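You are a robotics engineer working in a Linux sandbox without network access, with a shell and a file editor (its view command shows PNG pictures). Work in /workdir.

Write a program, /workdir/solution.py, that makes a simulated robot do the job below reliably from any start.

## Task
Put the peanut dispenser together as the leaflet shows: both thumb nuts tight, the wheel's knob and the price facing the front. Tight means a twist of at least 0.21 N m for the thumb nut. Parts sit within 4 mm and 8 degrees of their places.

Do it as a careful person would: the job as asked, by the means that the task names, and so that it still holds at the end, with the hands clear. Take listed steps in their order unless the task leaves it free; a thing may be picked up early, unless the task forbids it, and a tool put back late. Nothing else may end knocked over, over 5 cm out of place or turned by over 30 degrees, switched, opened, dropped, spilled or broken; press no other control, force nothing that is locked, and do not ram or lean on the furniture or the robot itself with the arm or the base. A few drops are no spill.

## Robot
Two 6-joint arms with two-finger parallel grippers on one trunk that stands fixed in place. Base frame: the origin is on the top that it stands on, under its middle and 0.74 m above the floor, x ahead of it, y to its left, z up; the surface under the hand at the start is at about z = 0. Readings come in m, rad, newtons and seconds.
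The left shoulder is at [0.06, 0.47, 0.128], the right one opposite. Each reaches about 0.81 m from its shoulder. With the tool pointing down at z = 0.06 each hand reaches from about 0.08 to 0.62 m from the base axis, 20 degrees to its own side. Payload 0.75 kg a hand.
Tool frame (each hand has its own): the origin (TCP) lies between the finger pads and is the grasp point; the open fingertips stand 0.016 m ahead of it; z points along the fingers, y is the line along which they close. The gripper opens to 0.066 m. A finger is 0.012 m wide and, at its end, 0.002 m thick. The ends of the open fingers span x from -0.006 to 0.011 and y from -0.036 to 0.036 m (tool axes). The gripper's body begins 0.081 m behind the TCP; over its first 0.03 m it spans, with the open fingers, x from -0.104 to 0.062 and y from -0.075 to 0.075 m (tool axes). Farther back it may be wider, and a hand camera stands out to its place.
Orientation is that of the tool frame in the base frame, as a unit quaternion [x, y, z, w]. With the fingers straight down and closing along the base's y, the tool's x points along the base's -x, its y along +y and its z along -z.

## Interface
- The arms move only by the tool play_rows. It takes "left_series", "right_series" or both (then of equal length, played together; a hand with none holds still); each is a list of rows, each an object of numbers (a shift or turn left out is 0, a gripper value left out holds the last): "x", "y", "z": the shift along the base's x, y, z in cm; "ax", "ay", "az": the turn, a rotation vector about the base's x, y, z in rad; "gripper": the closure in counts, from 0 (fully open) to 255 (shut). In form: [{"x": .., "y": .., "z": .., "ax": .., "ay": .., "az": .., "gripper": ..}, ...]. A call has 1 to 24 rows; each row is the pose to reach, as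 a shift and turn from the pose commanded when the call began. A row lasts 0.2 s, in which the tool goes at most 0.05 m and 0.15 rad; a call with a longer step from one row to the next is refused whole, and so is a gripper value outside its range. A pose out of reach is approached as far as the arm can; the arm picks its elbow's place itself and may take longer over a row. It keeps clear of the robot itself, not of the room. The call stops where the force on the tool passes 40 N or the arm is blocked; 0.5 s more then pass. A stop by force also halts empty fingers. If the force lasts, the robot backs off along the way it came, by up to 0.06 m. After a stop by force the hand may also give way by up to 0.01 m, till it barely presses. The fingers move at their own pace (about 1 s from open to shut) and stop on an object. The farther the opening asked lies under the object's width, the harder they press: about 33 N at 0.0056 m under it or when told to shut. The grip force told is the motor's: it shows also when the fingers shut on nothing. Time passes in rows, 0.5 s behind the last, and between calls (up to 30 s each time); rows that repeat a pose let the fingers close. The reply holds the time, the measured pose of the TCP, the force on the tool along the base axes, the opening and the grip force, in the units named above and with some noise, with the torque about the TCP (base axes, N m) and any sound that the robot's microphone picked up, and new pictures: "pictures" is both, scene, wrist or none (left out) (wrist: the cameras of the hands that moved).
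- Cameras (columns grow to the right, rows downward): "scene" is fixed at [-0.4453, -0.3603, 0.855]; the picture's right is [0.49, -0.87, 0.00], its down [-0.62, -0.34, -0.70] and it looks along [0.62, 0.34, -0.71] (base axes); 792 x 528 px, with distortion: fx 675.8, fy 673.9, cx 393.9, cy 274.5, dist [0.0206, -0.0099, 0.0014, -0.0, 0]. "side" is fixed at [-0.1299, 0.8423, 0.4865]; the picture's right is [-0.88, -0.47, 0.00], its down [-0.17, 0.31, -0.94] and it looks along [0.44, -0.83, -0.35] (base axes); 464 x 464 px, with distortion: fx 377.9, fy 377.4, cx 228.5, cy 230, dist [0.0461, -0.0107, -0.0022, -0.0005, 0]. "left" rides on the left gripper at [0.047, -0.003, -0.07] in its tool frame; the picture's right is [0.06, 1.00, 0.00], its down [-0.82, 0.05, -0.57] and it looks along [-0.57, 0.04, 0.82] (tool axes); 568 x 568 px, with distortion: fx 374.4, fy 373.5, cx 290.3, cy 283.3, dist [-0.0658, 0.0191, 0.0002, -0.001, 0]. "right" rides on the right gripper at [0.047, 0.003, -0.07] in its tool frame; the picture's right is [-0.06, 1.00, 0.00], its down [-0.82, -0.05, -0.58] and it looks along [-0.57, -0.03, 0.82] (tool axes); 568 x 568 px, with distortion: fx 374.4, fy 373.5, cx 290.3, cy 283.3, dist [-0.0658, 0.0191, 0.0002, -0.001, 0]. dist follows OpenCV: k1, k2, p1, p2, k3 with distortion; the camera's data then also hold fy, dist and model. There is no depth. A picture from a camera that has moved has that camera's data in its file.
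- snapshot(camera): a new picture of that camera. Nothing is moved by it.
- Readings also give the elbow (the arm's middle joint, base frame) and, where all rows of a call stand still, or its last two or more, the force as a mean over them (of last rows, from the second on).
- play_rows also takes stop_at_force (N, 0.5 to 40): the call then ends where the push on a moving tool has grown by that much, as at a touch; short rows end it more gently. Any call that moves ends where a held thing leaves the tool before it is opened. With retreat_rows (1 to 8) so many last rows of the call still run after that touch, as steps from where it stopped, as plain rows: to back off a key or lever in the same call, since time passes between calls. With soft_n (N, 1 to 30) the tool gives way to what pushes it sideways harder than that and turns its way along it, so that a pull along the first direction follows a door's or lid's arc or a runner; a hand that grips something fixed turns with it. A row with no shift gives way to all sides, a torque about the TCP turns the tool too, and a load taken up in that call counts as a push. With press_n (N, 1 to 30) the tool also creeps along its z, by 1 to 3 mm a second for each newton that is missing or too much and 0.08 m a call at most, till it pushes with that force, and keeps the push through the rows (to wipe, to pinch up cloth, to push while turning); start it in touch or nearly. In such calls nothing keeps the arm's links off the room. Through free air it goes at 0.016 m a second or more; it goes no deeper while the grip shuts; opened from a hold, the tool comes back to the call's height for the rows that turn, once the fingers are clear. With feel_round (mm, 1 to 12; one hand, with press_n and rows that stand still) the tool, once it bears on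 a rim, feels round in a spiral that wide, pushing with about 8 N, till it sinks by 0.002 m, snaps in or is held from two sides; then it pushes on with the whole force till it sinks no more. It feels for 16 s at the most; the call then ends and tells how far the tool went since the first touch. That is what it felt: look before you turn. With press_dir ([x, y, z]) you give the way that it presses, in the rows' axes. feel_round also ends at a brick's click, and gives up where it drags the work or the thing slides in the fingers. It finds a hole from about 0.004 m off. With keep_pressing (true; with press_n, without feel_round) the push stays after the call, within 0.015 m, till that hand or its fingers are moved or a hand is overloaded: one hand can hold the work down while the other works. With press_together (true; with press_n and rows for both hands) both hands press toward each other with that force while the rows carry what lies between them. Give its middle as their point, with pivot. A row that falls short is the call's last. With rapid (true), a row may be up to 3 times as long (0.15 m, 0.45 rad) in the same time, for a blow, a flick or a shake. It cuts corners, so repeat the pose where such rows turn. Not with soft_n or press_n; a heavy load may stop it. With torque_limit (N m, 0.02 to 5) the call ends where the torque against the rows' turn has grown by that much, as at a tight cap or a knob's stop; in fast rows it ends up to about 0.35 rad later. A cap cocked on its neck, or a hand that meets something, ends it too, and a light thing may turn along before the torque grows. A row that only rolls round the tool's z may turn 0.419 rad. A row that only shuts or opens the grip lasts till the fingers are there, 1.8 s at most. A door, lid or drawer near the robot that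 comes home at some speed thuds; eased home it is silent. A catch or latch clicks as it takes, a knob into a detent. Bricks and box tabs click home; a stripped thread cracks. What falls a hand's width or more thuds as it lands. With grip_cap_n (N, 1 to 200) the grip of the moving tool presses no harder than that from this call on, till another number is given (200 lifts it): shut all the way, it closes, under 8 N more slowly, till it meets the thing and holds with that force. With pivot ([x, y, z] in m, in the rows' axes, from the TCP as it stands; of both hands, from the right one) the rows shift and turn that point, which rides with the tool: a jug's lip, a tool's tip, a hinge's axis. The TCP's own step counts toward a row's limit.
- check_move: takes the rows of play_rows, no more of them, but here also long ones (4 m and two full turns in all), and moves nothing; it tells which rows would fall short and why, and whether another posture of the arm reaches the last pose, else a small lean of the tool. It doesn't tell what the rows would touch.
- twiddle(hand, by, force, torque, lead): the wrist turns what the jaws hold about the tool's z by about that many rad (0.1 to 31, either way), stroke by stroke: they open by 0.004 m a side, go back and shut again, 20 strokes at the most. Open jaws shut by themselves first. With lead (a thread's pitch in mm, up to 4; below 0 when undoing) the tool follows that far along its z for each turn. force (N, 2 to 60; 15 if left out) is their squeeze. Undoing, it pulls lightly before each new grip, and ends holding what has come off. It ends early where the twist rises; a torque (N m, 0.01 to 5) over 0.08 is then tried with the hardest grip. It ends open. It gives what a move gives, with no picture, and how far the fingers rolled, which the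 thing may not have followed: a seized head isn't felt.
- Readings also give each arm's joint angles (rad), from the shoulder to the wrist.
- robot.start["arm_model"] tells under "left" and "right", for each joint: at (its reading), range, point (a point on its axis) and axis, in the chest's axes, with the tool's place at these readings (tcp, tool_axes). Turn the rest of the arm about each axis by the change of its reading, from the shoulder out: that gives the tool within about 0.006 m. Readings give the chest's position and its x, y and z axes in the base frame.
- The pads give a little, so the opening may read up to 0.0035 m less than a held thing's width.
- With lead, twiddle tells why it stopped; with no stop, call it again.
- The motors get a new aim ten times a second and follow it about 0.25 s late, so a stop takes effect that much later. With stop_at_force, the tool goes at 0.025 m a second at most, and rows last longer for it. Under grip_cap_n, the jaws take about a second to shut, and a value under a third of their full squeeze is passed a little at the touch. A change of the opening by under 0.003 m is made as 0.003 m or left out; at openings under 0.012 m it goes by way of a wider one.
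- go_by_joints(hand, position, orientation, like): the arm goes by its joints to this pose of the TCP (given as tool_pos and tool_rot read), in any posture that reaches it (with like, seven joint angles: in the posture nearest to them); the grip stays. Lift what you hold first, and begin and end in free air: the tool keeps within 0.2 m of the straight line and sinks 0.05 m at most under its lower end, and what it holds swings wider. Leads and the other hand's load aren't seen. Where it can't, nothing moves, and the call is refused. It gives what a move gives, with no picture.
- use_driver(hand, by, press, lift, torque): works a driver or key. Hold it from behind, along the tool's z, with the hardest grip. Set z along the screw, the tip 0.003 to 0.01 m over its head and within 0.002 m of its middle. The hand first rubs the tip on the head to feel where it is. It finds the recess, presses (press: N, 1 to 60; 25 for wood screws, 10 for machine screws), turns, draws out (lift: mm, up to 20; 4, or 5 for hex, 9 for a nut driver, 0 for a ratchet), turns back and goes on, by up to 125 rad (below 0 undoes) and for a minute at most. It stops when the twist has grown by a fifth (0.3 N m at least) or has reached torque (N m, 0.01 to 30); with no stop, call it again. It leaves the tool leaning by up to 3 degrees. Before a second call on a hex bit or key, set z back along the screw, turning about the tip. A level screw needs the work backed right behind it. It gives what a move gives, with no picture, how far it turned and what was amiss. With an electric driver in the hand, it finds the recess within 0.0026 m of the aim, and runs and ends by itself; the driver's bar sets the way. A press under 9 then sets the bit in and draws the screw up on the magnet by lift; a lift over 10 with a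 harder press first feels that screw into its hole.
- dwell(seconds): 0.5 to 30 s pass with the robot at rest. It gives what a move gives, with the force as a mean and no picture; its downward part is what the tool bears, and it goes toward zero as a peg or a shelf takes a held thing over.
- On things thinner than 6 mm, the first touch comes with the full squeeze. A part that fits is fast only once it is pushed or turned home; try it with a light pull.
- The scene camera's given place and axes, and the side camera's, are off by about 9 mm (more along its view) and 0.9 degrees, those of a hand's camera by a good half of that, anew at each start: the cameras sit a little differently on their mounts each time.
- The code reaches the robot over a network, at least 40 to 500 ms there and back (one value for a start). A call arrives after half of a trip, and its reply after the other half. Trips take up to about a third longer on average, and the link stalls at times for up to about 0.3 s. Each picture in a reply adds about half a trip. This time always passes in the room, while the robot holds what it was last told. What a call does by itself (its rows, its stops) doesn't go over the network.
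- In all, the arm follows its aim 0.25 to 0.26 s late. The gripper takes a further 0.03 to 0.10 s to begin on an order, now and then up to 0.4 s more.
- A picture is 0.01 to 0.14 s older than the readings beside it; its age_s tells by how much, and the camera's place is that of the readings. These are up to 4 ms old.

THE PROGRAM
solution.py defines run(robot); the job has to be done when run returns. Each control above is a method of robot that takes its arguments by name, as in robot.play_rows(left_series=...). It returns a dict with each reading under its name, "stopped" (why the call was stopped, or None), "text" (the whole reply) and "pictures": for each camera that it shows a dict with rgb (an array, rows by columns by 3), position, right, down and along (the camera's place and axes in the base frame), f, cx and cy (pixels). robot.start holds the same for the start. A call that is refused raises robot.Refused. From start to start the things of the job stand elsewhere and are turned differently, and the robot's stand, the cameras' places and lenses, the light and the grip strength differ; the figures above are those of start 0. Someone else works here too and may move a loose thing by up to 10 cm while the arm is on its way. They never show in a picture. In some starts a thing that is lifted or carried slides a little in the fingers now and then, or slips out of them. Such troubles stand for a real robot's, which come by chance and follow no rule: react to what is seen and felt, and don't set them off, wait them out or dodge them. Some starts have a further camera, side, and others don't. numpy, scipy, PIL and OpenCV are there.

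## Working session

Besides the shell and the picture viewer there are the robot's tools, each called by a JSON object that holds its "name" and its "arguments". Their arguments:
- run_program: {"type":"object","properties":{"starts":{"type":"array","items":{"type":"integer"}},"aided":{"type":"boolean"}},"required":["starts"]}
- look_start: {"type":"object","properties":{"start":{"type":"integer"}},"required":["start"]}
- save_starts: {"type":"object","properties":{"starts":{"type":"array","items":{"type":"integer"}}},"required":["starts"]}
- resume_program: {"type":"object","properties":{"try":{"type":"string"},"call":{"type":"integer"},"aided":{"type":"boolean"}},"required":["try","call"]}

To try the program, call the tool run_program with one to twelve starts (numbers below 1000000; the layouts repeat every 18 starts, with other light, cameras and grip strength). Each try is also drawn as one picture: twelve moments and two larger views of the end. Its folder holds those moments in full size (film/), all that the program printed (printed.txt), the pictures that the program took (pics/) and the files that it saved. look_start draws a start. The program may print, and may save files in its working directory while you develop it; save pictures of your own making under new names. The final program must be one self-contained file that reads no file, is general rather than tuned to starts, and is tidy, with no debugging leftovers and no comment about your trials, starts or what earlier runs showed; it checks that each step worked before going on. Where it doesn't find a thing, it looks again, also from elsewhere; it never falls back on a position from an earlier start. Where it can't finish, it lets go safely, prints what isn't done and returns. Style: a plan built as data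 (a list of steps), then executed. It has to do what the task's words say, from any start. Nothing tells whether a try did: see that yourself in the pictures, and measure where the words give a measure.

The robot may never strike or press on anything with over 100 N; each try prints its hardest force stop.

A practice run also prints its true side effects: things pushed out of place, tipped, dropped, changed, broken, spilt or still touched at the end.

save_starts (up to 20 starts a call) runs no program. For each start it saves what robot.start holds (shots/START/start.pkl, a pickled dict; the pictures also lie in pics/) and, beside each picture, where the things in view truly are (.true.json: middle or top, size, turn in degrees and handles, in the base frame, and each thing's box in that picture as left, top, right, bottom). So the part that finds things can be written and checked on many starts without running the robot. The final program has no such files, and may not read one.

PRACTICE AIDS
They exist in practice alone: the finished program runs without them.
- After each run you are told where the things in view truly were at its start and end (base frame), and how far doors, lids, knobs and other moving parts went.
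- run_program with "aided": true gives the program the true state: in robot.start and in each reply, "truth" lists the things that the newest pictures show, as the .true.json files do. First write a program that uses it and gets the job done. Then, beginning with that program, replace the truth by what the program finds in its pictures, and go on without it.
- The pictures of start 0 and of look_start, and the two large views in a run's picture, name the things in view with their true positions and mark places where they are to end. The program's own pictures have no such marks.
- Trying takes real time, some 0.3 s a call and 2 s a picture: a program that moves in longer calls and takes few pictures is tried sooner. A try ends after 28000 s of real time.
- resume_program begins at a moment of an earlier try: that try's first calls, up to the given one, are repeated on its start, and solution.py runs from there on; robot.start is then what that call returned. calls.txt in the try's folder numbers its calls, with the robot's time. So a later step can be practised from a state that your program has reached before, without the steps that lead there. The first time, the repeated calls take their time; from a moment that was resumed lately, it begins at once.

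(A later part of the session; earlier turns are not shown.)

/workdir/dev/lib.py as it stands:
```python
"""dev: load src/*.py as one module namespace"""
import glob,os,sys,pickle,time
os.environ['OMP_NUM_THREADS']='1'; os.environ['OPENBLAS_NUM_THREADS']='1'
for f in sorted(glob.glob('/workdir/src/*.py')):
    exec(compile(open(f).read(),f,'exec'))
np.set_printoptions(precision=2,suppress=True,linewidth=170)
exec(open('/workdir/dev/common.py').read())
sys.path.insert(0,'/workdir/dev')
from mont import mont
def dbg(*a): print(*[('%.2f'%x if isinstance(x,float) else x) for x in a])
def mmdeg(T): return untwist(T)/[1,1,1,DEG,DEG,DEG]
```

```bash
cd /workdir && cat src/50_plan.py src/60_world.py
```

```text
# ---------------------------------------------------------------- the plan

@dataclass(frozen=True)
class Hold:
    """A way to pinch a part: where, across which width, along which headings and with which tilts of the hand.

    The point turns with the heading. A part that the camera sees `edge_on` does not show whether it has swivelled.
    """
    point: tuple
    width: float
    headings: tuple = (0, 180)
    tilts: tuple = (0, -10, 10, -20, 20, -30, 30, -40, 40, -50, 50)
    cost: float = 0.0
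    edge_on: bool = False


ALL_ROUND, SQUARE, ACROSS = tuple(range(0, 360, 30)), (0, 90, 180, 270), (90, 270)
HOLDS = {
    "dish": [Hold((0, 0, 12), 58)],
    "cup": [Hold((0, 0, 30), 45, ALL_ROUND)],
    "bridge": [Hold((0, 0, 5), 60), Hold((0, 0, 7.2), 60, tilts=(0,), cost=1)],
    "nut": [Hold((0, 0, 11), 30, ALL_ROUND, (0, -10, 10, -20, 20))],
    "spout": [Hold((0, 0, 36), 56, SQUARE)],
    "housing": [Hold((0, 0, 34), 56, ACROSS), Hold((0, 0, 23), 56, cost=0.3)],
    "wheel": [Hold((-43.2, 0, 17.2), 28.6, (90,)), Hold((43.2, 0, 17.2), 28.6, (270,))],
    "hopper": [Hold((0, 0, 88), 56)],
    "lid": [Hold((0, 0, 27), 22.8, ALL_ROUND)],
    "plate": [Hold((0, 0, 32), 6, edge_on=True), Hold((0, 0, 32), 60, ACROSS, cost=1)],
}
ASLANT = (-55, -45, -35, 35, 45, 55)
ANY_TILT = ASLANT + (-145, -135, -125, -90, 90, 125, 135, 145, 180)
RIGHTING_HOLDS = {
    "dish": [Hold((0, 0, 9), 58, tilts=ANY_TILT)],
    "cup": [Hold((0, 0, 24), 44, ALL_ROUND, ANY_TILT)],
    "nut": [Hold((0, 0, z), 30, ALL_ROUND, ANY_TILT) for z in (6, 10)],
    "spout": [Hold((0, 0, 32), 56, SQUARE, ANY_TILT)],
    "housing": [Hold((0, 0, 23), 56, SQUARE, ANY_TILT)],
    "hopper": [Hold((0, 0, 80), 56, tilts=ANY_TILT), Hold((0, 0, 4), 48, ACROSS, (-90, 90), cost=1)]
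    + [Hold((0, y, 100), 3, ACROSS, ASLANT) for y in (-58.5, 58.5)],
}
TIPPED = {"dish": [(0, 90), (0, 180)], "cup": [(0, 88), (0, 180)], "nut": [(0, 90), (0, 180)],
          "spout": [(0, 66), (0, 90), (0, 180)], "housing": [(90, 0), (0, 90), (0, 180)],
          "hopper": [(90, 0), (0, 54), (0, 90), (0, 180)], "plate": [(90, 0)]}
SYMMETRY = {"case": 2, "dish": 2, "cup": 12, "bridge": 2, "nut": 12, "spout": 4, "housing": 2, "hopper": 2, "lid": 2}
ON_THE_BOARD = {"bridge": 18, "plate": 9}


@dataclass(eq=False)
class Step:
    """One step of the leaflet. `seat` is the part's place in the frame of the foot, whose front is -y.

    On its way down into its `host` the part passes `gates`: each is a height over the seat, and the
    play that is left to either side from there on. In a `blind` step the held part hides the
    dispenser from the hand's camera.
    """
    text: str
    name: str
    seat: tuple
    host: str
    gates: list
    torque: float = 0.0
    blind: bool = False

    @property
    def kind(self):
        return self.name.split()[-1]

    @property
    def depth(self):
        return self.gates[0][0]

    @property
    def perch(self):
        """How far over its seat the part rests once it is let go: a nut stays on top of its thread."""
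        return 7 if self.torque else 0


PLAN = [
    Step("set the dish between the foot's brackets", "dish", (0, 10, 14), "foot", [(4.5, 0.8)]),
    Step("stand the cup in the dish", "cup", (0, 10, 18), "dish", [(13, 1.2), (3.5, 1.2)]),
    Step("lay the bridge on the posts", "bridge", (0, 10, 88), "foot", [(18.5, 0.8), (7.2, 0.7)]),
    Step("tighten the left thumb nut", "left nut", (-70, 10, 96), "foot", [(12, 0.8)], torque=0.21),
    Step("tighten the right thumb nut", "right nut", (70, 10, 96), "foot", [(12, 0.8)], torque=0.21),
    Step("hang the spout in the bridge", "spout", (0, 10, 70), "bridge", [(26, 4), (4, 1.5)]),
    Step("set the housing in the spout", "housing", (0, 10, 104), "spout", [(8, 0.8)]),
    Step("lay the wheel in the notches, knob to the front", "wheel", (0, 10, 120.8), "housing", [(35, 2), (19, 1)]),
    Step("set the hopper in the housing", "hopper", (0, 10, 146), "housing", [(8, 0.8)], blind=True),
    Step("put the lid on the hopper", "lid", (0, 10, 246), "hopper", [(8, 0.8)], blind=True),
    Step("stand the price plate in its slot, price to the front", "plate", (-62, -54, 17), "foot", [(8, 0.8)]),
]


# ---------------------------------------------------------------- the bench and the ways across it

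STEADY_ELBOW = 1.45
TAKING, PARTING = 26, 12
HOVER, FAR = 65, 40
LOW, HIGH = 120, 270
AXLE = box([0], (-28, 28), [17.2])


@dataclass(eq=False)
class Thing:
    kind: str
    frame: np.ndarray

    @property
    def shape(self):
        return SHAPES[self.kind]

    @property
    def cloud(self):
        return apply(self.frame, self.shape.cloud)


@dataclass
class Grasp:
    """How an arm holds a part at some place. `grip` is the tool's pose in the part's frame."""
    arm: Arm
    hold: Hold
    tilt: float
    grip: np.ndarray
    cost: float


@lru_cache(maxsize=None)
def grips(kind, righting):
    """Each hold, heading and tilt in which the hand's body clears the part, with the tool's pose in its frame."""
    found = []
    for hold in RIGHTING_HOLDS.get(kind, ()) if righting else HOLDS[kind]:
        body = hand_spheres(hold.width)[FINGERS:]
        for bearing, tilt in product(hold.headings, hold.tilts):
            grip = turn(z=bearing * DEG) @ pose(hold.point) @ DOWN @ turn(y=tilt * DEG) @ pose(-PINCH)
            if (SHAPES[kind].distance(apply(grip, body[:, :3])) - body[:, 3]).min() > 4.5:
                found.append((hold, bearing, tilt, grip))
    return found


def rests(kind):
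    """The poses in which a thing may be found: on the drying board if it is kept there, upright, or tipped over."""
    on_board = [flat(z=ON_THE_BOARD[kind])] if kind in ON_THE_BOARD else []
    turns = [turn(x * DEG, y * DEG) for x, y in TIPPED.get(kind, ())]
    corners = [apply(t, SHAPES[kind].hull.points) for t in turns]
    return on_board + [pose()] + [pose(-c.min(0) - np.ptp(c, axis=0) * (0.5, 0.5, 0)) @ t for t, c in zip(turns, corners)]


def tipped(frame):
    return lean(frame) > 0.5


def approach(frame, grip):
    """The direction from which the hand comes: from above, or along its fingers if the part has tipped over."""
    return -(frame @ grip)[:3, 2] if tipped(frame) else UP


def carried(arm):
    return Thing(arm.load.kind, arm.tool() @ arm.load.frame)


def misfit(thing, seat):
    """How far the thing's middle is beside its place in the seat, and how far any of it is too high."""
    local, shape = inv(seat) @ thing.frame, thing.shape
    marks = AXLE if thing.kind == "wheel" else shape.cloud
    return norm((apply(local, shape.middle) - shape.middle)[:2]), (apply(local, marks) - marks)[:, 2].max()


def best_pair(picks, places):
    """The cost of the best way from one place to another, and its grasps at both ends."""
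    pairs = [(picks[sort].cost + places[sort].cost, picks[sort], places[sort]) for sort in picks if sort in places]
    return min(pairs, key=lambda pair: pair[0], default=(np.inf, None, None))


class Bench:
    """Where the things are, and which poses and ways keep clear of them.

    Up to the `ceiling` things may stand that have not been seen, so that space counts as cramped.
    """

    def __init__(self, arms):
        self.arms, self.ceiling = arms, 0
        self.things = [Thing("mast", pose())]
        self.things += [Thing(kind, flat(*arm.shoulder[:2])) for arm in arms for kind in ("arm base", "arm's berth")]

    def gaps(self, spheres, ignore=(), table=True):
        """How far each sphere is from the table and the things on it, up to FAR."""
        shape, spheres = spheres.shape[:-1], spheres.reshape(-1, 4)
        heights = spheres[:, 2] - spheres[:, 3] if table else np.full(len(spheres), np.inf)
        least = np.minimum(heights, (heights - self.ceiling).clip(6, FAR))
        for thing in self.things:
            if thing not in ignore:
                local = apply(inv(thing.frame), spheres[:, :3])
                near = norm(local - local.clip(thing.shape.low, thing.shape.high), axis=1) - spheres[:, 3] < least
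                if near.any():
                    least[near] = np.minimum(least[near], thing.shape.distance(local[near]) - spheres[near, 3])
        return least.reshape(shape)

    def room(self, arm, frames, opening, load=None):
        """The least gap that the arm and its load leave at each of these tool poses."""
        spheres = np.array([arm.spheres(frame, opening) for frame in frames])
        if load is not None:
            carried = np.array([apply(frame, load.cloud) for frame in frames])
            spheres = np.concatenate([spheres, np.pad(carried, ((0, 0), (0, 0), (0, 1)), constant_values=5)], axis=1)
        return self.gaps(spheres).min(1)

    def clearance(self, arm, frame, opening, way=UP, ignore=()):
        """The least gaps that the fingertips and the rest of the arm leave on their way to this tool pose."""
        gaps = self.gaps(np.array([arm.spheres(pose(way * z) @ frame, opening) for z in (0, 20, 40, HOVER)]), ignore)
        return gaps[:, :TIPS].min(), gaps[:, TIPS:].min()

    def route(self, arm, goal):
        """Joint angles that lead the arm to the joint angles `goal` on a short way that keeps well clear of all."""
        def room(joints):
            return self.room(arm, [arm.tool(q) for q in joints], arm.opening, arm.load)

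        def length(steps):
            return norm(steps * (450, 450, 350, 150, 200, 60), axis=-1)

        def cost(a, b):
            joints = np.linspace(a, b, 2 + int(length(b - a) / 15))
            gaps = room(joints)
            least = np.min([gap - 2 + 0.1 * length(joints - end) for end, gap in ends], axis=0).clip(max=5)
            return np.inf if (gaps < least).any() else length(b - a) * (1 + np.mean((4 - gaps / 8).clip(0) ** 3))

        def detours(q, guesses):
            frame = arm.tool(q)
            inward = (arm.shoulder - frame[:3, 3]) * (1, 1, 0)
            shifts = [inward / norm(inward) * back + UP * up for back in (0, 70, 180) for up in (0, 30, 70, 130, 240)]
            shifts += [-frame[:3, 2] * back for back in (40, 100)]
            shifted = [arm.joints_for(pose(s) @ frame) for s in shifts[1:] if arm.ease(pose(s) @ frame) > 0]
            swung = [q - SHOULDER * lift for lift in (0.12, 0.3, 0.55)]
            swung += list(RANDOM.normal(q - SHOULDER * 0.3, 0.2, (guesses, 6)))
            legs = [(cost(q, aim), aim) for aim in [q] + shifted + list(np.clip(swung, LOWEST, HIGHEST))]
            return [leg for leg in legs if leg[0] < np.inf]

        ends = list(zip((arm.joints, goal), room([arm.joints, goal])))
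        for guesses in (0, 50) if ends[1][1] > 0 else ():
            pairs = product(detours(arm.joints, guesses), detours(goal, guesses))
            best, way = np.inf, None
            for bound, a, b in sorted(((p + q + length(b - a), a, b) for (p, a), (q, b) in pairs), key=lambda w: w[0]):
                if bound >= best:
                    break
                total = bound - length(b - a) + cost(a, b)
                if total < best:
                    best, way = total, [a, b, goal]
            if way:
                dbg("   route", best, ends[0][1], ends[1][1], min(room(np.linspace(a, b, 20)).min() for a, b in zip([arm.joints] + way, way)))  #dev
                return way
        raise Trouble(f"the {arm.side} arm has no clear way")

    def travel(self, arm, goal):
        """Takes the arm to the joint angles, after the other one has got out of the way."""
        for other in self.arms:
            if other is not arm:
                self.park(other)
        self.go(arm, goal)

    def park(self, arm):
        if not arm.parked:
            self.go(arm, PARKED)

    def go(self, arm, goal):
        arm.trim = pose()
        way = [arm.joints] + self.route(arm, goal)
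        for before, aim in zip(way, way[1:]):
            if norm(aim - before) > 1e-3:
                arm.sweep(aim)

    def withdraw(self, arm, heights=(10, 25, HOVER)):
        """Lifts the hand straight up from its work, as far as the arm can and as there is room overhead."""
        def room(frame):
            return self.gaps(arm.spheres(frame, arm.opening)[TIPS:]).min()

        for frame in [raised(arm.tool(), height) for height in heights]:
            if arm.ease(frame) > -0.03 and room(frame) > min(4, room(arm.tool()) - 1):
                arm.glide(frame, PINCH)

    def widen(self, arm):
        """Opens the fingers as far as there is room."""
        openings = np.arange(OPEN, arm.opening + 2, -5)
        if len(openings):
            arm.grip(max(openings, key=lambda opening: min(6, *self.room(arm, [arm.tool()], opening))))

    def viewpoint(self, arm, spot, distance, slant, side):
        """Joint angles at which the camera sees the spot past the fingers, if there are any.

        The line of sight should lean by `slant` degrees, and run `side` degrees off the arm's own way.
        """
        outward = np.arctan2(*(spot - arm.shoulder)[1::-1])
        sight = arm.stated_mount[:3, 3] + distance * np.array([-np.sin(22 * DEG), 0, np.cos(22 * DEG)])
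        choices = sorted(product(range(-165, 166, 15), range(-20, 61, 5)),
                         key=lambda c: abs(c[0] - side) + 3 * abs(c[1] - slant))
        for bearing, leaning in choices:
            frame = flat(*spot, outward + bearing * DEG) @ DOWN @ turn(y=(22 - leaning) * DEG) @ pose(-sight)
            if arm.ease(frame) > 0.03 and self.room(arm, [frame], OPEN)[0] > 25:
                return arm.joints_for(frame)
        return None

    def view(self, arm, spot, distance, slant=0, side=0, ceiling=LOW):
        """A list with a picture of the spot, or an empty one if the arm cannot get a view of it."""
        self.ceiling = ceiling
        try:
            joints = self.viewpoint(arm, np.array(spot, float), distance, slant, side)
            if joints is None:
                return []
            self.travel(arm, joints)
        finally:
            self.ceiling = 0
        arm.grip(OPEN)
        return [arm.look()]

    def grasps(self, thing, frame, lift=HOVER, spare=TAKING, care=0.4, sorts=None, ignore=()):
        """The best grasp of each sort on the thing at this pose; those of one sort differ only by its symmetry.

        The fingers open `spare` wider than the thing. A stretched arm is unsteady, which counts by `care`.
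        """
        found = {}
        for arm, (hold, bearing, tilt, grip) in product(self.arms, grips(thing.kind, tipped(thing.frame))):
            sort, tool = (arm, hold, tilt, bearing % (360 // SYMMETRY.get(thing.kind, 1))), frame @ grip
            slant, way = lean(tool @ DOWN) / DEG, approach(frame, grip)
            if slant > 62 or sorts is not None and sort not in sorts:
                continue
            ease = min(arm.ease(pose(shift) @ tool) for shift in (0 * UP, lift * UP, lift * way))
            if ease <= 0:
                continue
            stretch = max(0, STEADY_ELBOW - arm.joints_for(raised(tool, lift / 3))[2])
            cost = hold.cost + slant / 80 + 4 * max(0, 0.15 - ease) + care * stretch * (1 + 2 * stretch)
            if sort not in found or cost < found[sort].cost:
                tips, rest = self.clearance(arm, tool, hold.width + spare, way, [thing, *ignore])
                cost += max(0, 1 - tips / 7) + max(0, 1.5 - rest / 12) ** 2
                if tips > 0.5 and rest > 3 and (sort not in found or cost < found[sort].cost):
                    found[sort] = Grasp(arm, hold, tilt, grip, cost)
        return found

    def free_places(self, kind, near, ignore=(), rest=pose()):
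        """Poses in which a thing of this kind could rest clear of all others, those next to `near` first."""
        size = norm(apply(rest, SHAPES[kind].cloud)[:, :2], axis=1).max()
        spots = sorted(box(range(80, 441, 30), range(-330, 331, 30), [0]), key=lambda spot: norm((spot - near)[:2]))
        yaws = np.arange(0, 360 / (1 if tipped(rest) else SYMMETRY.get(kind, 1)), 45) * DEG
        for spot in spots:
            if self.gaps(np.array([[*spot[:2], z, size] for z in (0, 50, 100)]), ignore, table=False).min() > 15:
                yield from (flat(*spot, yaw) @ rest for yaw in yaws)

    def stopover(self, thing, picks, places):
        """The best free place to put the thing down on its way: the whole cost, the first two grasps, the pose."""
        best, ideal = (np.inf, None, None, None), sum(min(g.cost for g in end.values()) for end in (picks, places))
        sorts = {sort for end in (picks, places) for sort in sorted(end, key=lambda s: end[s].cost)[:12]}
        for frame in islice(self.free_places(thing.kind, (140, 0, 0), [thing]), 240):
            there = self.grasps(thing, frame, sorts=sorts)
            cost, pick, put = best_pair(picks, there)
            cost += best_pair(there, places)[0]
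            if cost < best[0]:
                best = cost, pick, put, frame
            if cost < ideal + 0.8:
                break
        return best

    def moves(self, thing, step, seat, may_stop):
        """Ways to start the thing toward its seat: the cost, the thing, the first two grasps, and a stopover or None."""
        if tipped(thing.frame):
            cost, pick, put, frame = self.righting(thing)
            yield cost + 5, thing, pick, put, frame
            return
        picks = self.grasps(thing, thing.frame)
        places = self.grasps(thing, seat, step.depth + 25, PARTING, care=2)
        places = {sort: grasp for sort, grasp in places.items() if grasp.tilt >= 0 or not step.blind}
        hides_seat = step.blind and norm((thing.frame - seat)[:3, 3]) < 100
        cost, pick, place = best_pair(picks, {} if hides_seat else places)
        yield cost, thing, pick, place, None
        if may_stop and picks and places and cost > 1:
            cost, pick, place, frame = self.stopover(thing, picks, places)
            yield cost + (1.5 if thing.kind == "plate" else 0.4), thing, pick, place, frame

    def righting(self, thing):
        """Two grasps and a free place that bring a tipped thing upright, or to where it can be turned further."""
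        picks = self.grasps(thing, thing.frame)
        for rest in sorted(rests(thing.kind), key=lean) if picks else ():
            options = []
            sorts = {sort for sort, pick in picks.items() if abs(abs(pick.tilt) - lean(rest) / DEG) < 60}
            places = self.free_places(thing.kind, thing.frame[:3, 3], [thing], rest)
            for frame in islice(places, 0, 500, 3) if sorts and lean(rest) < lean(thing.frame) + 0.2 else ():
                cost, pick, put = best_pair(picks, self.grasps(thing, frame, sorts=sorts))
                if tipped(rest) and cost < np.inf:
                    onward, most = self.grasps(thing, frame).values(), max(50, lean(rest) / DEG - 40)
                    cost += min((grasp.cost for grasp in onward if abs(grasp.tilt) < most), default=np.inf)
                if cost < np.inf:
                    options.append((cost, pick, put, frame))
                if len(options) == 30:
                    break
            if options:
                return min(options, key=lambda option: option[0])
        return np.inf, None, None, None

    def resting_place(self, arm):
        """The nearest free place where the arm can stand what it holds upright, or else the place it came from."""
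        kind = arm.load.kind
        for place in self.free_places(kind, arm.tool()[:3, 3]):
            for yaw in np.arange(0, 2 * np.pi, 2 * np.pi / SYMMETRY.get(kind, 1)):
                tool = place @ flat(yaw=yaw) @ inv(arm.load.frame)
                if min(arm.ease(tool), arm.ease(raised(tool, HOVER))) > 0.1:
                    tips, others = self.clearance(arm, tool, arm.hold.width + TAKING)
                    if tips > -3 and others > 5:
                        return tool @ arm.load.frame
        return arm.origin

    def way_to(self, thing, loose):
        """Which of the loose things keeps the hand off this one, and a grasp and a free place to move it by."""
        for other in sorted(loose, key=lambda other: norm((other.frame - thing.frame)[:2, 3]))[1:4]:
            if self.grasps(thing, thing.frame, ignore=[other]) and not tipped(other.frame):
                picks = self.grasps(other, other.frame)
                places = (frame for frame in self.free_places(other.kind, other.frame[:3, 3], [other])
                          if norm((frame - thing.frame)[:2, 3]) > 170)
                for frame in islice(places, 120 if picks else 0):
                    cost, pick, put = best_pair(picks, self.grasps(other, frame, sorts=picks))
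                    if cost < 2 * min(grasp.cost for grasp in picks.values()) + 0.6:
                        return other, pick, put, frame
        raise Trouble(f"no hand can get at the {thing.kind}")
```

```bash
cd /workdir && cat dev/show.py | head -40; ls runs/023_start56 | head -30; python dev/show.py 023_56:978,981,984,987,990,993 -c 3
```

```text
exec(open('/workdir/dev/lib.py').read())
# show.py run:call,call ... [-c cols] [-s scale]: pictures with the noted outlines
args=sys.argv[1:]; cols=3; sc=0.67
if '-c' in args: i=args.index('-c'); cols=int(args[i+1]); del args[i:i+2]
if '-s' in args: i=args.index('-s'); sc=float(args[i+1]); del args[i:i+2]
class A: joints=None
ims=[]
for a in args:
    r,calls=a.split(':'); d=glob.glob('/workdir/runs/'+r.replace('_','_start'))[0]
    log,notes=pickle.load(open(d+'/log.pkl','rb')); snaps=[l for l in log if l[1]=='snapshot']
    if '-' in calls: lo,hi=map(int,calls.split('-')); sel=[l for l in snaps if lo<=l[0]<=hi]
    else: sel=[[l for l in snaps if l[0]<=int(c)][-1] for c in calls.split(',')]
    for n,_,kw,rep in sel:
        p=Picture(picture_data(d,log,n),A); ns=[x for x in notes if x[1]==n]
        its=[(SHAPES[k],f) for k,f in ns[-1][4]] if ns else []
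        ims.append(draw(p,[(s,f,[o for o in its if o[1] is not f]) for s,f in its],1.5,True,'%s:%d %s'%(r,n,'%s %s'%(ns[-1][0],ns[-1][4][0][0]) if ns else '')))
if os.path.exists('v/a.jpg'): os.remove('v/a.jpg')
mont(ims,cols,'v/a.jpg',sc); print(len(ims))
calls.txt
ck0.pkl
ck1.pkl
ck10.pkl
ck11.pkl
ck12.pkl
ck13.pkl
ck14.pkl
ck15.pkl
ck16.pkl
ck2.pkl
ck3.pkl
ck4.pkl
ck5.pkl
ck6.pkl
ck7.pkl
ck8.pkl
ck9.pkl
dbg.txt
film
film.png
log.pkl
moves.pkl
pics
printed.txt
solution.py
6
```

```bash
cd /workdir && cat src/20_shapes.py src/30_vision.py
```

```text
# ---------------------------------------------------------------- solid models

def box(xs, ys, zs):
    return np.array(list(product(xs, ys, zs)), float)


def rect(a, b, z):
    return np.array([(a, b, z), (-a, b, z), (-a, -b, z), (a, -b, z)], float)


def ring(radius, z, x=0, y=0):
    angles = np.arange(24) * np.pi / 12
    return np.c_[x + radius * np.cos(angles), y + radius * np.sin(angles), np.full(24, z)]


def rod(radius, bottom, top, x=0, y=0):
    return np.r_[ring(radius, bottom, x, y), ring(radius, top, x, y)]


def sides(*loops):
    """The four walls that lie between these rectangles."""
    return [np.concatenate([loop[[i, i - 1]] for loop in loops]) for i in range(4)]


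def walls(a, b, bottom, top, thick):
    return sides(*(rect(a - t, b - t, z) for t in (0, thick) for z in (bottom, top)))


def rounded(corners, radius):
    steps = np.arange(4) * np.pi / 6
    octant = np.array([(np.cos(u) * np.cos(v), np.sin(u) * np.cos(v), np.sin(v))
                       for v in steps[:3] for u in steps] + [(0, 0, 1)])
    middle = corners.mean(0)
    return np.concatenate([c + np.sign(c - middle) * radius * (octant - 1) for c in corners])


def along(a, b, step):
    """Points on the line from a to b, each followed by the line's direction."""
    count = max(1, int(norm(b - a) / step))
    shares = (np.arange(count)[:, None] + 0.5) / count
    return np.c_[a + (b - a) * shares, np.tile((b - a) / norm(b - a), (count, 1))]


class Shape:
    """A union of convex solids, with the edges and drawn outlines that a camera can see on it.

    The `cloud` is a sparse set of points all over it. A `yellow` shape's edges part yellow from other colours.
    """

    def __init__(self, solids, outlines=(), step=1.5, yellow=False):
        self.solids, self.planes, self.yellow = solids, [], yellow
        rows = []
        for corners in solids:
            hull = ConvexHull(corners)
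            faces = hull.equations
            self.planes.append(faces[np.unique(faces.round(4) + 0.0, axis=0, return_index=True)[1]])
            for f, k in np.ndindex(hull.neighbors.shape):
                g = hull.neighbors[f, k]
                if g > f and faces[f, :3] @ faces[g, :3] < 0.9995:
                    line = along(*corners[np.delete(hull.simplices[f], k)], step)
                    rows.append(np.c_[line, np.tile(np.r_[faces[f, :3], faces[g, :3]], (len(line), 1))])
        rows = np.concatenate(rows)
        rows = [rows[self.is_edge(*np.split(rows, 4, axis=1))]]
        for loop in outlines:
            for a, b in zip(loop, np.roll(loop, 1, axis=0)):
                rows.append(np.pad(along(a, b, step), ((0, 0), (0, 6))))
        self.points, self.tangents, self.side_a, self.side_b = np.split(np.concatenate(rows), 4, axis=1)
        self.smooth = (self.side_a * self.side_b).sum(1) > 0.83
        self.hull = ConvexHull(np.concatenate(solids))
        self.low, self.high = self.hull.min_bound, self.hull.max_bound
        self.middle = (self.low + self.high) / 2
        points = np.r_[self.hull.points[self.hull.vertices], self.points]
        self.cloud = points[np.unique(points // 14, axis=0, return_index=True)[1]]

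    def distance(self, points):
        """A close lower bound on how far the points are from the shape."""
        bounds = [np.maximum((points @ planes[:, :3].T + planes[:, 3]).max(1),
                             norm(points - points.clip(solid.min(0), solid.max(0)), axis=1))
                  for solid, planes in zip(self.solids, self.planes)]
        return np.min(bounds, axis=0)

    def inside(self, points):
        return np.any([(points @ p[:, :3].T + p[:, 3]).max(1) < 1e-6 for p in self.planes], axis=0)

    def is_edge(self, points, tangents, side_a, side_b):
        """Tells the edges of the union from the seams between its solids."""
        out = (side_a + side_b) / norm(side_a + side_b, axis=1, keepdims=True)
        across = np.cross(tangents, out)
        filled = sum(self.inside(points + 0.2 * (np.cos(a) * out + np.sin(a) * across)).astype(int)
                     for a in (np.arange(12) + 0.27) * np.pi / 6)
        smooth = (side_a * side_b).sum(1) > 0.83
        return np.where(smooth, ~self.inside(points + 0.2 * out), (filled != 6) & (filled < 11))

    def hides(self, points, eye, margin=-0.05):
        """Which of the points have a solid between them and the eye."""
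        hidden = np.zeros(len(points), bool)
        for planes in self.planes:
            near = points @ planes[:, :3].T + planes[:, 3] - margin
            far = planes[:, :3] @ eye + planes[:, 3] - margin
            cross = near / np.where(near == far, 1e-9, near - far)
            enter = np.where(near > 0, np.where(far > 0, 2, cross), 0).max(1)
            leave = np.where((near <= 0) & (far > 0), cross, 1).min(1)
            hidden |= enter < leave
        return hidden

    def edges(self, eye):
        """The edge points that are seen from the eye, and their tangents."""
        sight = eye - self.points
        grazing = (sight * self.side_a).sum(1) * (sight * self.side_b).sum(1) < 0
        index = np.flatnonzero(~self.smooth | grazing)
        lifted = self.points[index] + 0.3 * sight[index] / norm(sight[index], axis=1, keepdims=True)
        index = index[~self.hides(lifted, eye)]
        return self.points[index], self.tangents[index]


BOTH = (-1, 1)


def foot_shape():
    solids = [rounded(box((-100, 100), (-70, 70), (2, 14)), 3.5)]
    for s in BOTH:
        solids += [rod(9, 14, 88, 70 * s, 10), rod(3.9, 88, 106.7, 70 * s, 10),
                   box((51 * s, 53.8 * s), (-22.8, 42.8), (14, 18.5))]
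        solids += [box((20 * s, 51 * s), (10 + 30 * t, 10 + 32.8 * t), (14, 18.5)) for t in BOTH]
    return Shape(solids + [wall + (-62, -54, 0) for wall in walls(35.8, 8.8, 14, 25.4, 5.1)])


def dish_shape():
    rim = sides(*(rect(a, b, z) for a, b in ((50, 29), (47.1, 23.6)) for z in (0, 18)))
    dividers = [box((23.6 * s, 27.1 * s), (-23.6, 23.6), (4, 18)) for s in BOTH]
    return Shape(rim + dividers + [box((-47.1, 47.1), (-23.6, 23.6), (0, 4))])


def bridge_shape():
    arms = [box((29.9 * s, 85 * s), (-14.9, 14.9), (0, 8)) for s in BOTH]
    return Shape(walls(29.9, 29.9, 0, 8, 5.3) + arms, [ring(4.7, 8, 70 * s) for s in BOTH])


def spout_shape():
    funnel = sides(rect(24, 24, 27), rect(21.7, 21.7, 27), rect(16.3, 16.3, 0), rect(13.5, 13.5, 0))
    return Shape(walls(28, 28, 26, 42, 3.3) + walls(25, 25, 26, 29, 3.3) + funnel)


def housing_shape():
    solids = [box((28 * s, 24.8 * s), (-28, 28), (8.5, 50)) for s in BOTH]
    solids += [box((-24.8, 24.8), (28 * s, 24.8 * s), (8.5, 30)) for s in BOTH]
    cheek = ((24.8, 30), (4.9, 30), (4.9, 46), (8, 50), (24.8, 50))
    solids += [np.array([(x * s, y * t, z) for x, z in cheek for y in (24.8, 28)]) for s in BOTH for t in BOTH]
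    return Shape(solids + walls(24.9, 24.9, 0, 8.5, 3.9))


def wheel_shape():
    """The axle runs along y, with the knob at its negative end."""
    rounds = [rod(14.3, -47.3, -38.3), rod(4, -38.3, 31.4), rod(7, -22.3, 22.3)]
    vanes = [apply(turn(y=k * 60 * DEG), box((-19, 19), (-19.2, 19.2), (-1.5, 1.5))) for k in range(3)]
    return Shape([solid + (0, 0, 17.2) for solid in [apply(turn(x=-90 * DEG), r) for r in rounds] + vanes])


def hopper_shape():
    profile = ((60, 108), (60, 48.2), (24, 8))
    faces = [np.array([(x * u, y * s, z) for x, z in profile for u in BOTH for y in (25, 28)]) for s in BOTH]
    ends = [np.array([((x - t) * s, y, z) for x, z in profile[k:k + 2] for t in (0, 3) for y in (-25, 25)])
            for s in BOTH for k in (0, 1)]
    labels = [np.array([(x, 28 * s, z) for x, z in ((-40, 63.7), (40, 63.7), (40, 91.4), (-40, 91.4))]) for s in BOTH]
    return Shape(faces + ends + walls(24, 25, 0, 8, 3.5), labels)


def lid_shape():
    return Shape([rounded(box((-61, 61), (-29, 29), (8, 12)), 1.2), box((-56, 56), (-24, 24), (0, 8)),
                  rod(7.5, 12, 21.5), rod(11.4, 21.5, 33.2)])


def board_shape():
    rests = [box((41 * s, 51 * s), (-52, 8), (6, 18)) for s in BOTH]
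    return Shape([box((-100, 100), (-62.5, 62.5), (0, 6)), box((-40, 40), (38, 57), (6, 18))] + rests)


def leaflet_shape():
    panel = apply(pose((125, -96.5, 0), rot((60 * DEG, 0, 0))), rect(50, 35, 0) + (0, 51, 0))
    return Shape([np.r_[rect(210, 96, 0), box((-210, 210), (57, 60), [265])]], [panel], step=4)


SHAPES = {
    "foot": foot_shape(),
    "dish": dish_shape(),
    "cup": Shape([np.r_[ring(21, 2), ring(22.5, 40)]], [ring(21.5, 40)]),
    "bridge": bridge_shape(),
    "nut": Shape([rod(14.8, 5, 15), rod(8, 0, 5)], [ring(4.1, 0), ring(4.1, 15)]),
    "spout": spout_shape(),
    "housing": housing_shape(),
    "wheel": wheel_shape(),
    "hopper": hopper_shape(),
    "lid": lid_shape(),
    "plate": Shape([rounded(box((-30, 30), (-3, 3), (0, 42)), 1.5)], step=1, yellow=True),
    "board": board_shape(),
    "case": Shape([box((-100, 100), (-75, 75), (0, 130))], [rect(100, 24, 130)], step=4),
    "leaflet": leaflet_shape(),
    "arm base": Shape([rod(104, 0, 22), rod(66, 22, 160), box((-210, -60), (-50, 50), (0, 50))], step=4),
    "arm's berth": Shape([rod(132, 0, 45), rod(92, 45, 200)], step=20),
    "mast": Shape([rod(51, 0, 42), rod(38, 42, 85), np.r_[ring(26, 70), ring(30, 600, -150)]], step=4),
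}


class Fingers:
    """The two fingers in the tool frame at a given opening: their outline and the view they block."""

    OUTLINE = np.array([[(-2, 0, 16), (-17, 4.2, -26)], [(-2, 0, 16), (7.8, 0, 16)], [(7.8, 2, 16), (16.6, 19.8, -26)]])
    BODY = np.array([(-2, 0, 16), (7.8, 0, 16), (7.8, 2, 16), (-2, 2, 16), (-27, 7, -54), (-22, 28, -54),
                     (30, 5.6, -42), (20, 26.5, -42), (34, 7, -54), (33, 29, -50), (33, 7, -62), (33, 29, -62)])

    yellow = False

    def __init__(self, opening):
        self.opening = opening

    def side(self, points, sign):
        return (points + (0, self.opening / 2, 0)) * (1, sign, 1)

    def edges(self, eye):
        lines = np.concatenate([along(*self.side(ends, s), 1.2)[1:] for s in BOTH for ends in self.OUTLINE])
        return lines[:, :3], lines[:, 3:]

    def bodies(self):
        return [self.side(self.BODY, s) for s in BOTH]


# ---------------------------------------------------------------- pictures and edge fitting

class Picture:
    """A picture of a hand camera, with its lens and the joint angles that it was taken at."""

    def __init__(self, data, arm):
        self.rgb, self.arm, self.joints = data["rgb"], arm, arm.joints
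        self.call = data.get("call")  #dev
        self.focal, self.centre = np.array([data["f"], data["fy"]]), np.array([data["cx"], data["cy"]])
        self.dist = np.array(data["dist"], float)
        axes = Rotation.from_matrix(np.c_[data["right"], data["down"], data["along"]]).as_matrix()
        self.stated = pose(np.array(data["position"]) * 1000, axes)
        self.tone = np.sqrt(self.rgb.astype(np.float32) + 10) * 16
        self.size = np.array(self.rgb.shape[1::-1])
        self.blocked = np.zeros(self.rgb.shape[:2], np.uint8)
        self.masks = None

    @property
    def frame(self):
        """The camera's pose in the base frame, by the arm's present calibration."""
        return self.arm.tool(self.joints) @ self.arm.mount

    @cached_property
    def yellowness(self):
        red, green, blue = np.log(self.rgb + np.float32(8)).transpose(2, 0, 1)
        return np.clip((np.minimum(red, green + 0.2) - blue - 0.55) / 0.3, 0, 1)

    def project(self, points):
        """Pixels of points that are given in the camera's frame."""
        xy = points[..., :2] / np.maximum(points[..., 2:], 1)
        r2, k = np.minimum((xy * xy).sum(-1, keepdims=True), 2.0), self.dist
        bent = xy * (1 + k[0] * r2 + k[1] * r2 * r2) + 2 * k[[2, 3]] * xy[..., :1] * xy[..., 1:]
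        return (bent + k[[3, 2]] * (r2 + 2 * xy * xy)) * self.focal + self.centre

    def rays(self, pixels):
        """Directions in the camera's frame in which the pixels look."""
        lens = np.array([[self.focal[0], 0, self.centre[0]], [0, self.focal[1], self.centre[1]], [0, 0, 1]])
        xy = cv2.undistortPoints(np.array(pixels, float).reshape(-1, 1, 2), lens, self.dist).reshape(-1, 2)
        return np.c_[xy, np.ones(len(xy))]

    def cover(self, mask, corners, margin=4):
        """Marks in the mask what a convex body, given in the camera's frame, covers."""
        def in_view(points):
            return norm(points[:, :2], axis=1) < 1.4 * points[:, 2]

        if not in_view(corners).all():
            a, b = np.triu_indices(len(corners), 1)
            corners = np.concatenate([corners[a] + (corners[b] - corners[a]) * s for s in np.linspace(0, 1, 25)])
            corners = corners[in_view(corners)]
        if len(corners):
            hull = cv2.convexHull(self.project(corners).round().astype(np.int32))
            cv2.fillConvexPoly(mask, hull, 1)
            cv2.polylines(mask, [hull], True, 1, 2 * margin + 1)

    def shows(self, pixels):
        index = np.clip(pixels, 0, self.size - 1).astype(int)
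        within = ((pixels > 3) & (pixels < self.size - 4)).all(-1)
        return within & (self.blocked[index[..., 1], index[..., 0]] == 0)

    def steps(self, pixels, normals, reach, count, yellow):
        """Along each normal, the offsets and the strengths of the strongest steps in colour."""
        def sample(image, along=0, across=0):
            shifted = spots + (along * normals + across * normals[:, ::-1] * (1, -1))[:, None]
            return cv2.remap(image, shifted.astype(np.float32), None, cv2.INTER_LINEAR, borderMode=cv2.BORDER_REPLICATE)

        offsets = np.arange(-reach - 1.5, reach + 1.6, 0.5)
        spots = pixels[:, None] + offsets[:, None] * normals[:, None]
        tones = sum(sample(self.tone, across=k) for k in range(-2, 3)) / 5
        slope = norm(tones[:, 4:] - tones[:, :-4] + tones[:, 3:-1] - tones[:, 1:-3], axis=2) / 3
        before, here, after = slope[:, :-2], slope[:, 1:-1], slope[:, 2:]
        strength = ((here >= before) & (here > after) & self.shows(spots[:, 3:-3])) * here ** 2 / (here ** 2 + 25)
        if yellow:
            strength *= abs(sample(self.yellowness, 3) - sample(self.yellowness, -3))[:, 3:-3]
        exact = offsets[3:-3] + 0.25 * (before - after) / np.minimum(before - 2 * here + after, -1e-6)
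        best = np.argsort(-strength, axis=1)[:, :count]
        return np.take_along_axis(exact, best, 1), np.take_along_axis(strength, best, 1)


class Group:
    """Shapes at fixed poses to each other, fitted as one."""

    yellow = False

    def __init__(self, members):
        self.members = members

    def edges(self, eye):
        found = []
        for shape, frame in self.members:
            points, tangents = shape.edges(apply(inv(frame), eye))
            points, tangents = apply(frame, points), tangents @ frame[:3, :3].T
            others = [member for member in self.members if member[1] is not frame]
            seen = ~hidden(points, eye, others, -0.8)
            found.append(np.c_[points, tangents][seen])
        found = np.concatenate(found)
        return found[:, :3], found[:, 3:]


def hidden(points, eye, screens, margin):
    result = np.zeros(len(points), bool)
    for shape, frame in screens:
        result |= shape.hides(apply(inv(frame), points), apply(inv(frame), eye), margin)
    return result


def outline(picture, shape, frame, screens=(), most=900):
    """A shape's visible edge points with their pixels and normals; poses are in the camera's frame."""
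    points, tangents = shape.edges(inv(frame)[:3, 3])
    placed = apply(frame, points)
    pixels = picture.project(placed)
    ways = picture.project(placed + tangents @ frame[:3, :3].T) - pixels
    lengths = norm(ways, axis=1)
    index = np.flatnonzero(picture.shows(pixels) & (placed[:, 2] > 15) & (lengths * placed[:, 2] > 0.3 * picture.focal[0]))
    index = index[~hidden(placed[index], np.zeros(3), screens, 0.8)]
    index = index[::1 + len(index) // most]
    return points[index], pixels[index], ways[index, ::-1] * (-1, 1) / lengths[index, None]


@dataclass
class Fit:
    frame: np.ndarray
    doubt: np.ndarray
    score: float = 0.0
    count: int = 0


def fit(picture, shape, guess, doubt, screens=()):
    """Moves a shape from a guessed pose in the camera's frame till its edges lie on the picture's.

    Many starts are drawn from the guess's covariance `doubt`, and the best one is polished. The
    score is the share of the visible edge points that meet a clear step in colour.
    """
    frame, prior = guess, np.linalg.inv(doubt)
    for width, starts, most in ((1.0, 64, 260), (0.1, 32, 320), (0.0, 1, 900)):
        points, pixels, normals = outline(picture, shape, frame, screens, most)
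        if len(points) < 12:
            return Fit(guess, doubt)
        placed = apply(frame, points)
        pull = np.c_[normals, -(normals * placed[:, :2]).sum(1) / placed[:, 2]] * picture.focal[0] / placed[:, 2:]
        pull = pull @ frame[:3, :3]
        slopes = np.c_[pull, np.cross(points, pull)]
        squares = (slopes[:, :, None] * slopes[:, None]).reshape(-1, 36)
        scatter = np.sqrt(((slopes @ doubt) * slopes).sum(1).mean() * width)
        reach = int(np.clip(2.5 * scatter, 4, 50))
        offsets, strengths = picture.steps(pixels, normals, reach, 6 if width else 3, shape.yellow)
        moves = RANDOM.multivariate_normal(np.zeros(6), doubt * width, starts, check_valid="ignore")
        moves[0] = 0
        moved = untwist(inv(guess) @ frame)
        for blur in np.geomspace(max(1.2, 0.4 * scatter), 0.8, 10):
            misses = offsets - (moves @ slopes.T)[..., None]
            votes = strengths * np.exp(-0.5 * (misses / blur) ** 2)
            total = votes.sum(2)
            weights = total / (total + 0.15) * min(1, 150 / len(points)) / blur ** 2
            certainty = (weights @ squares).reshape(-1, 6, 6) + prior
            drive = (weights * (votes * misses).sum(2) / (total + 1e-9)) @ slopes - (moves + moved) @ prior
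            moves = moves + np.linalg.solve(certainty, drive[..., None])[..., 0]
        scores = votes.max(2).mean(1)
        best = np.argmax(scores - 0.004 * (((moves + moved) @ prior) * (moves + moved)).sum(1))
        frame = frame @ twist(moves[best])
    return Fit(frame, np.linalg.inv(certainty[best]), float(scores[best]), len(points))


def fit_fingers(picture, guess, opening):
    """Finds the tool frame in a hand camera's frame from the dark outline of the open fingers."""
    fingers = Fingers(opening)
    points, pixels, normals = outline(picture, fingers, guess)
    cores = picture.project(apply(guess, np.sign(points[:, 1:2]) * (0, opening / 2 + 8, 0) + (5, 0, -10)))
    inward = normals * np.sign(((cores - pixels) * normals).sum(1))[:, None]
    dark = (cv2.GaussianBlur(picture.rgb.max(2), (0, 0), 1) < 75).astype(np.float32)
    shifts = box(np.arange(-18, 18.1, 1.5), np.arange(-18, 18.1, 1.5), np.arange(-18, 18.1, 2))
    spots = picture.project(apply(guess, points[::2]) + shifts[:, None])
    contrast = sum(np.sign(k) * cv2.remap(dark, (spots + k * inward[::2]).astype(np.float32), None, cv2.INTER_LINEAR)
                   for k in (-9, -4, 4, 9))
    guess = pose(shifts[contrast.mean(1).argmax()]) @ guess
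    return fit(picture, fingers, guess, spread(2, 0.5))
```

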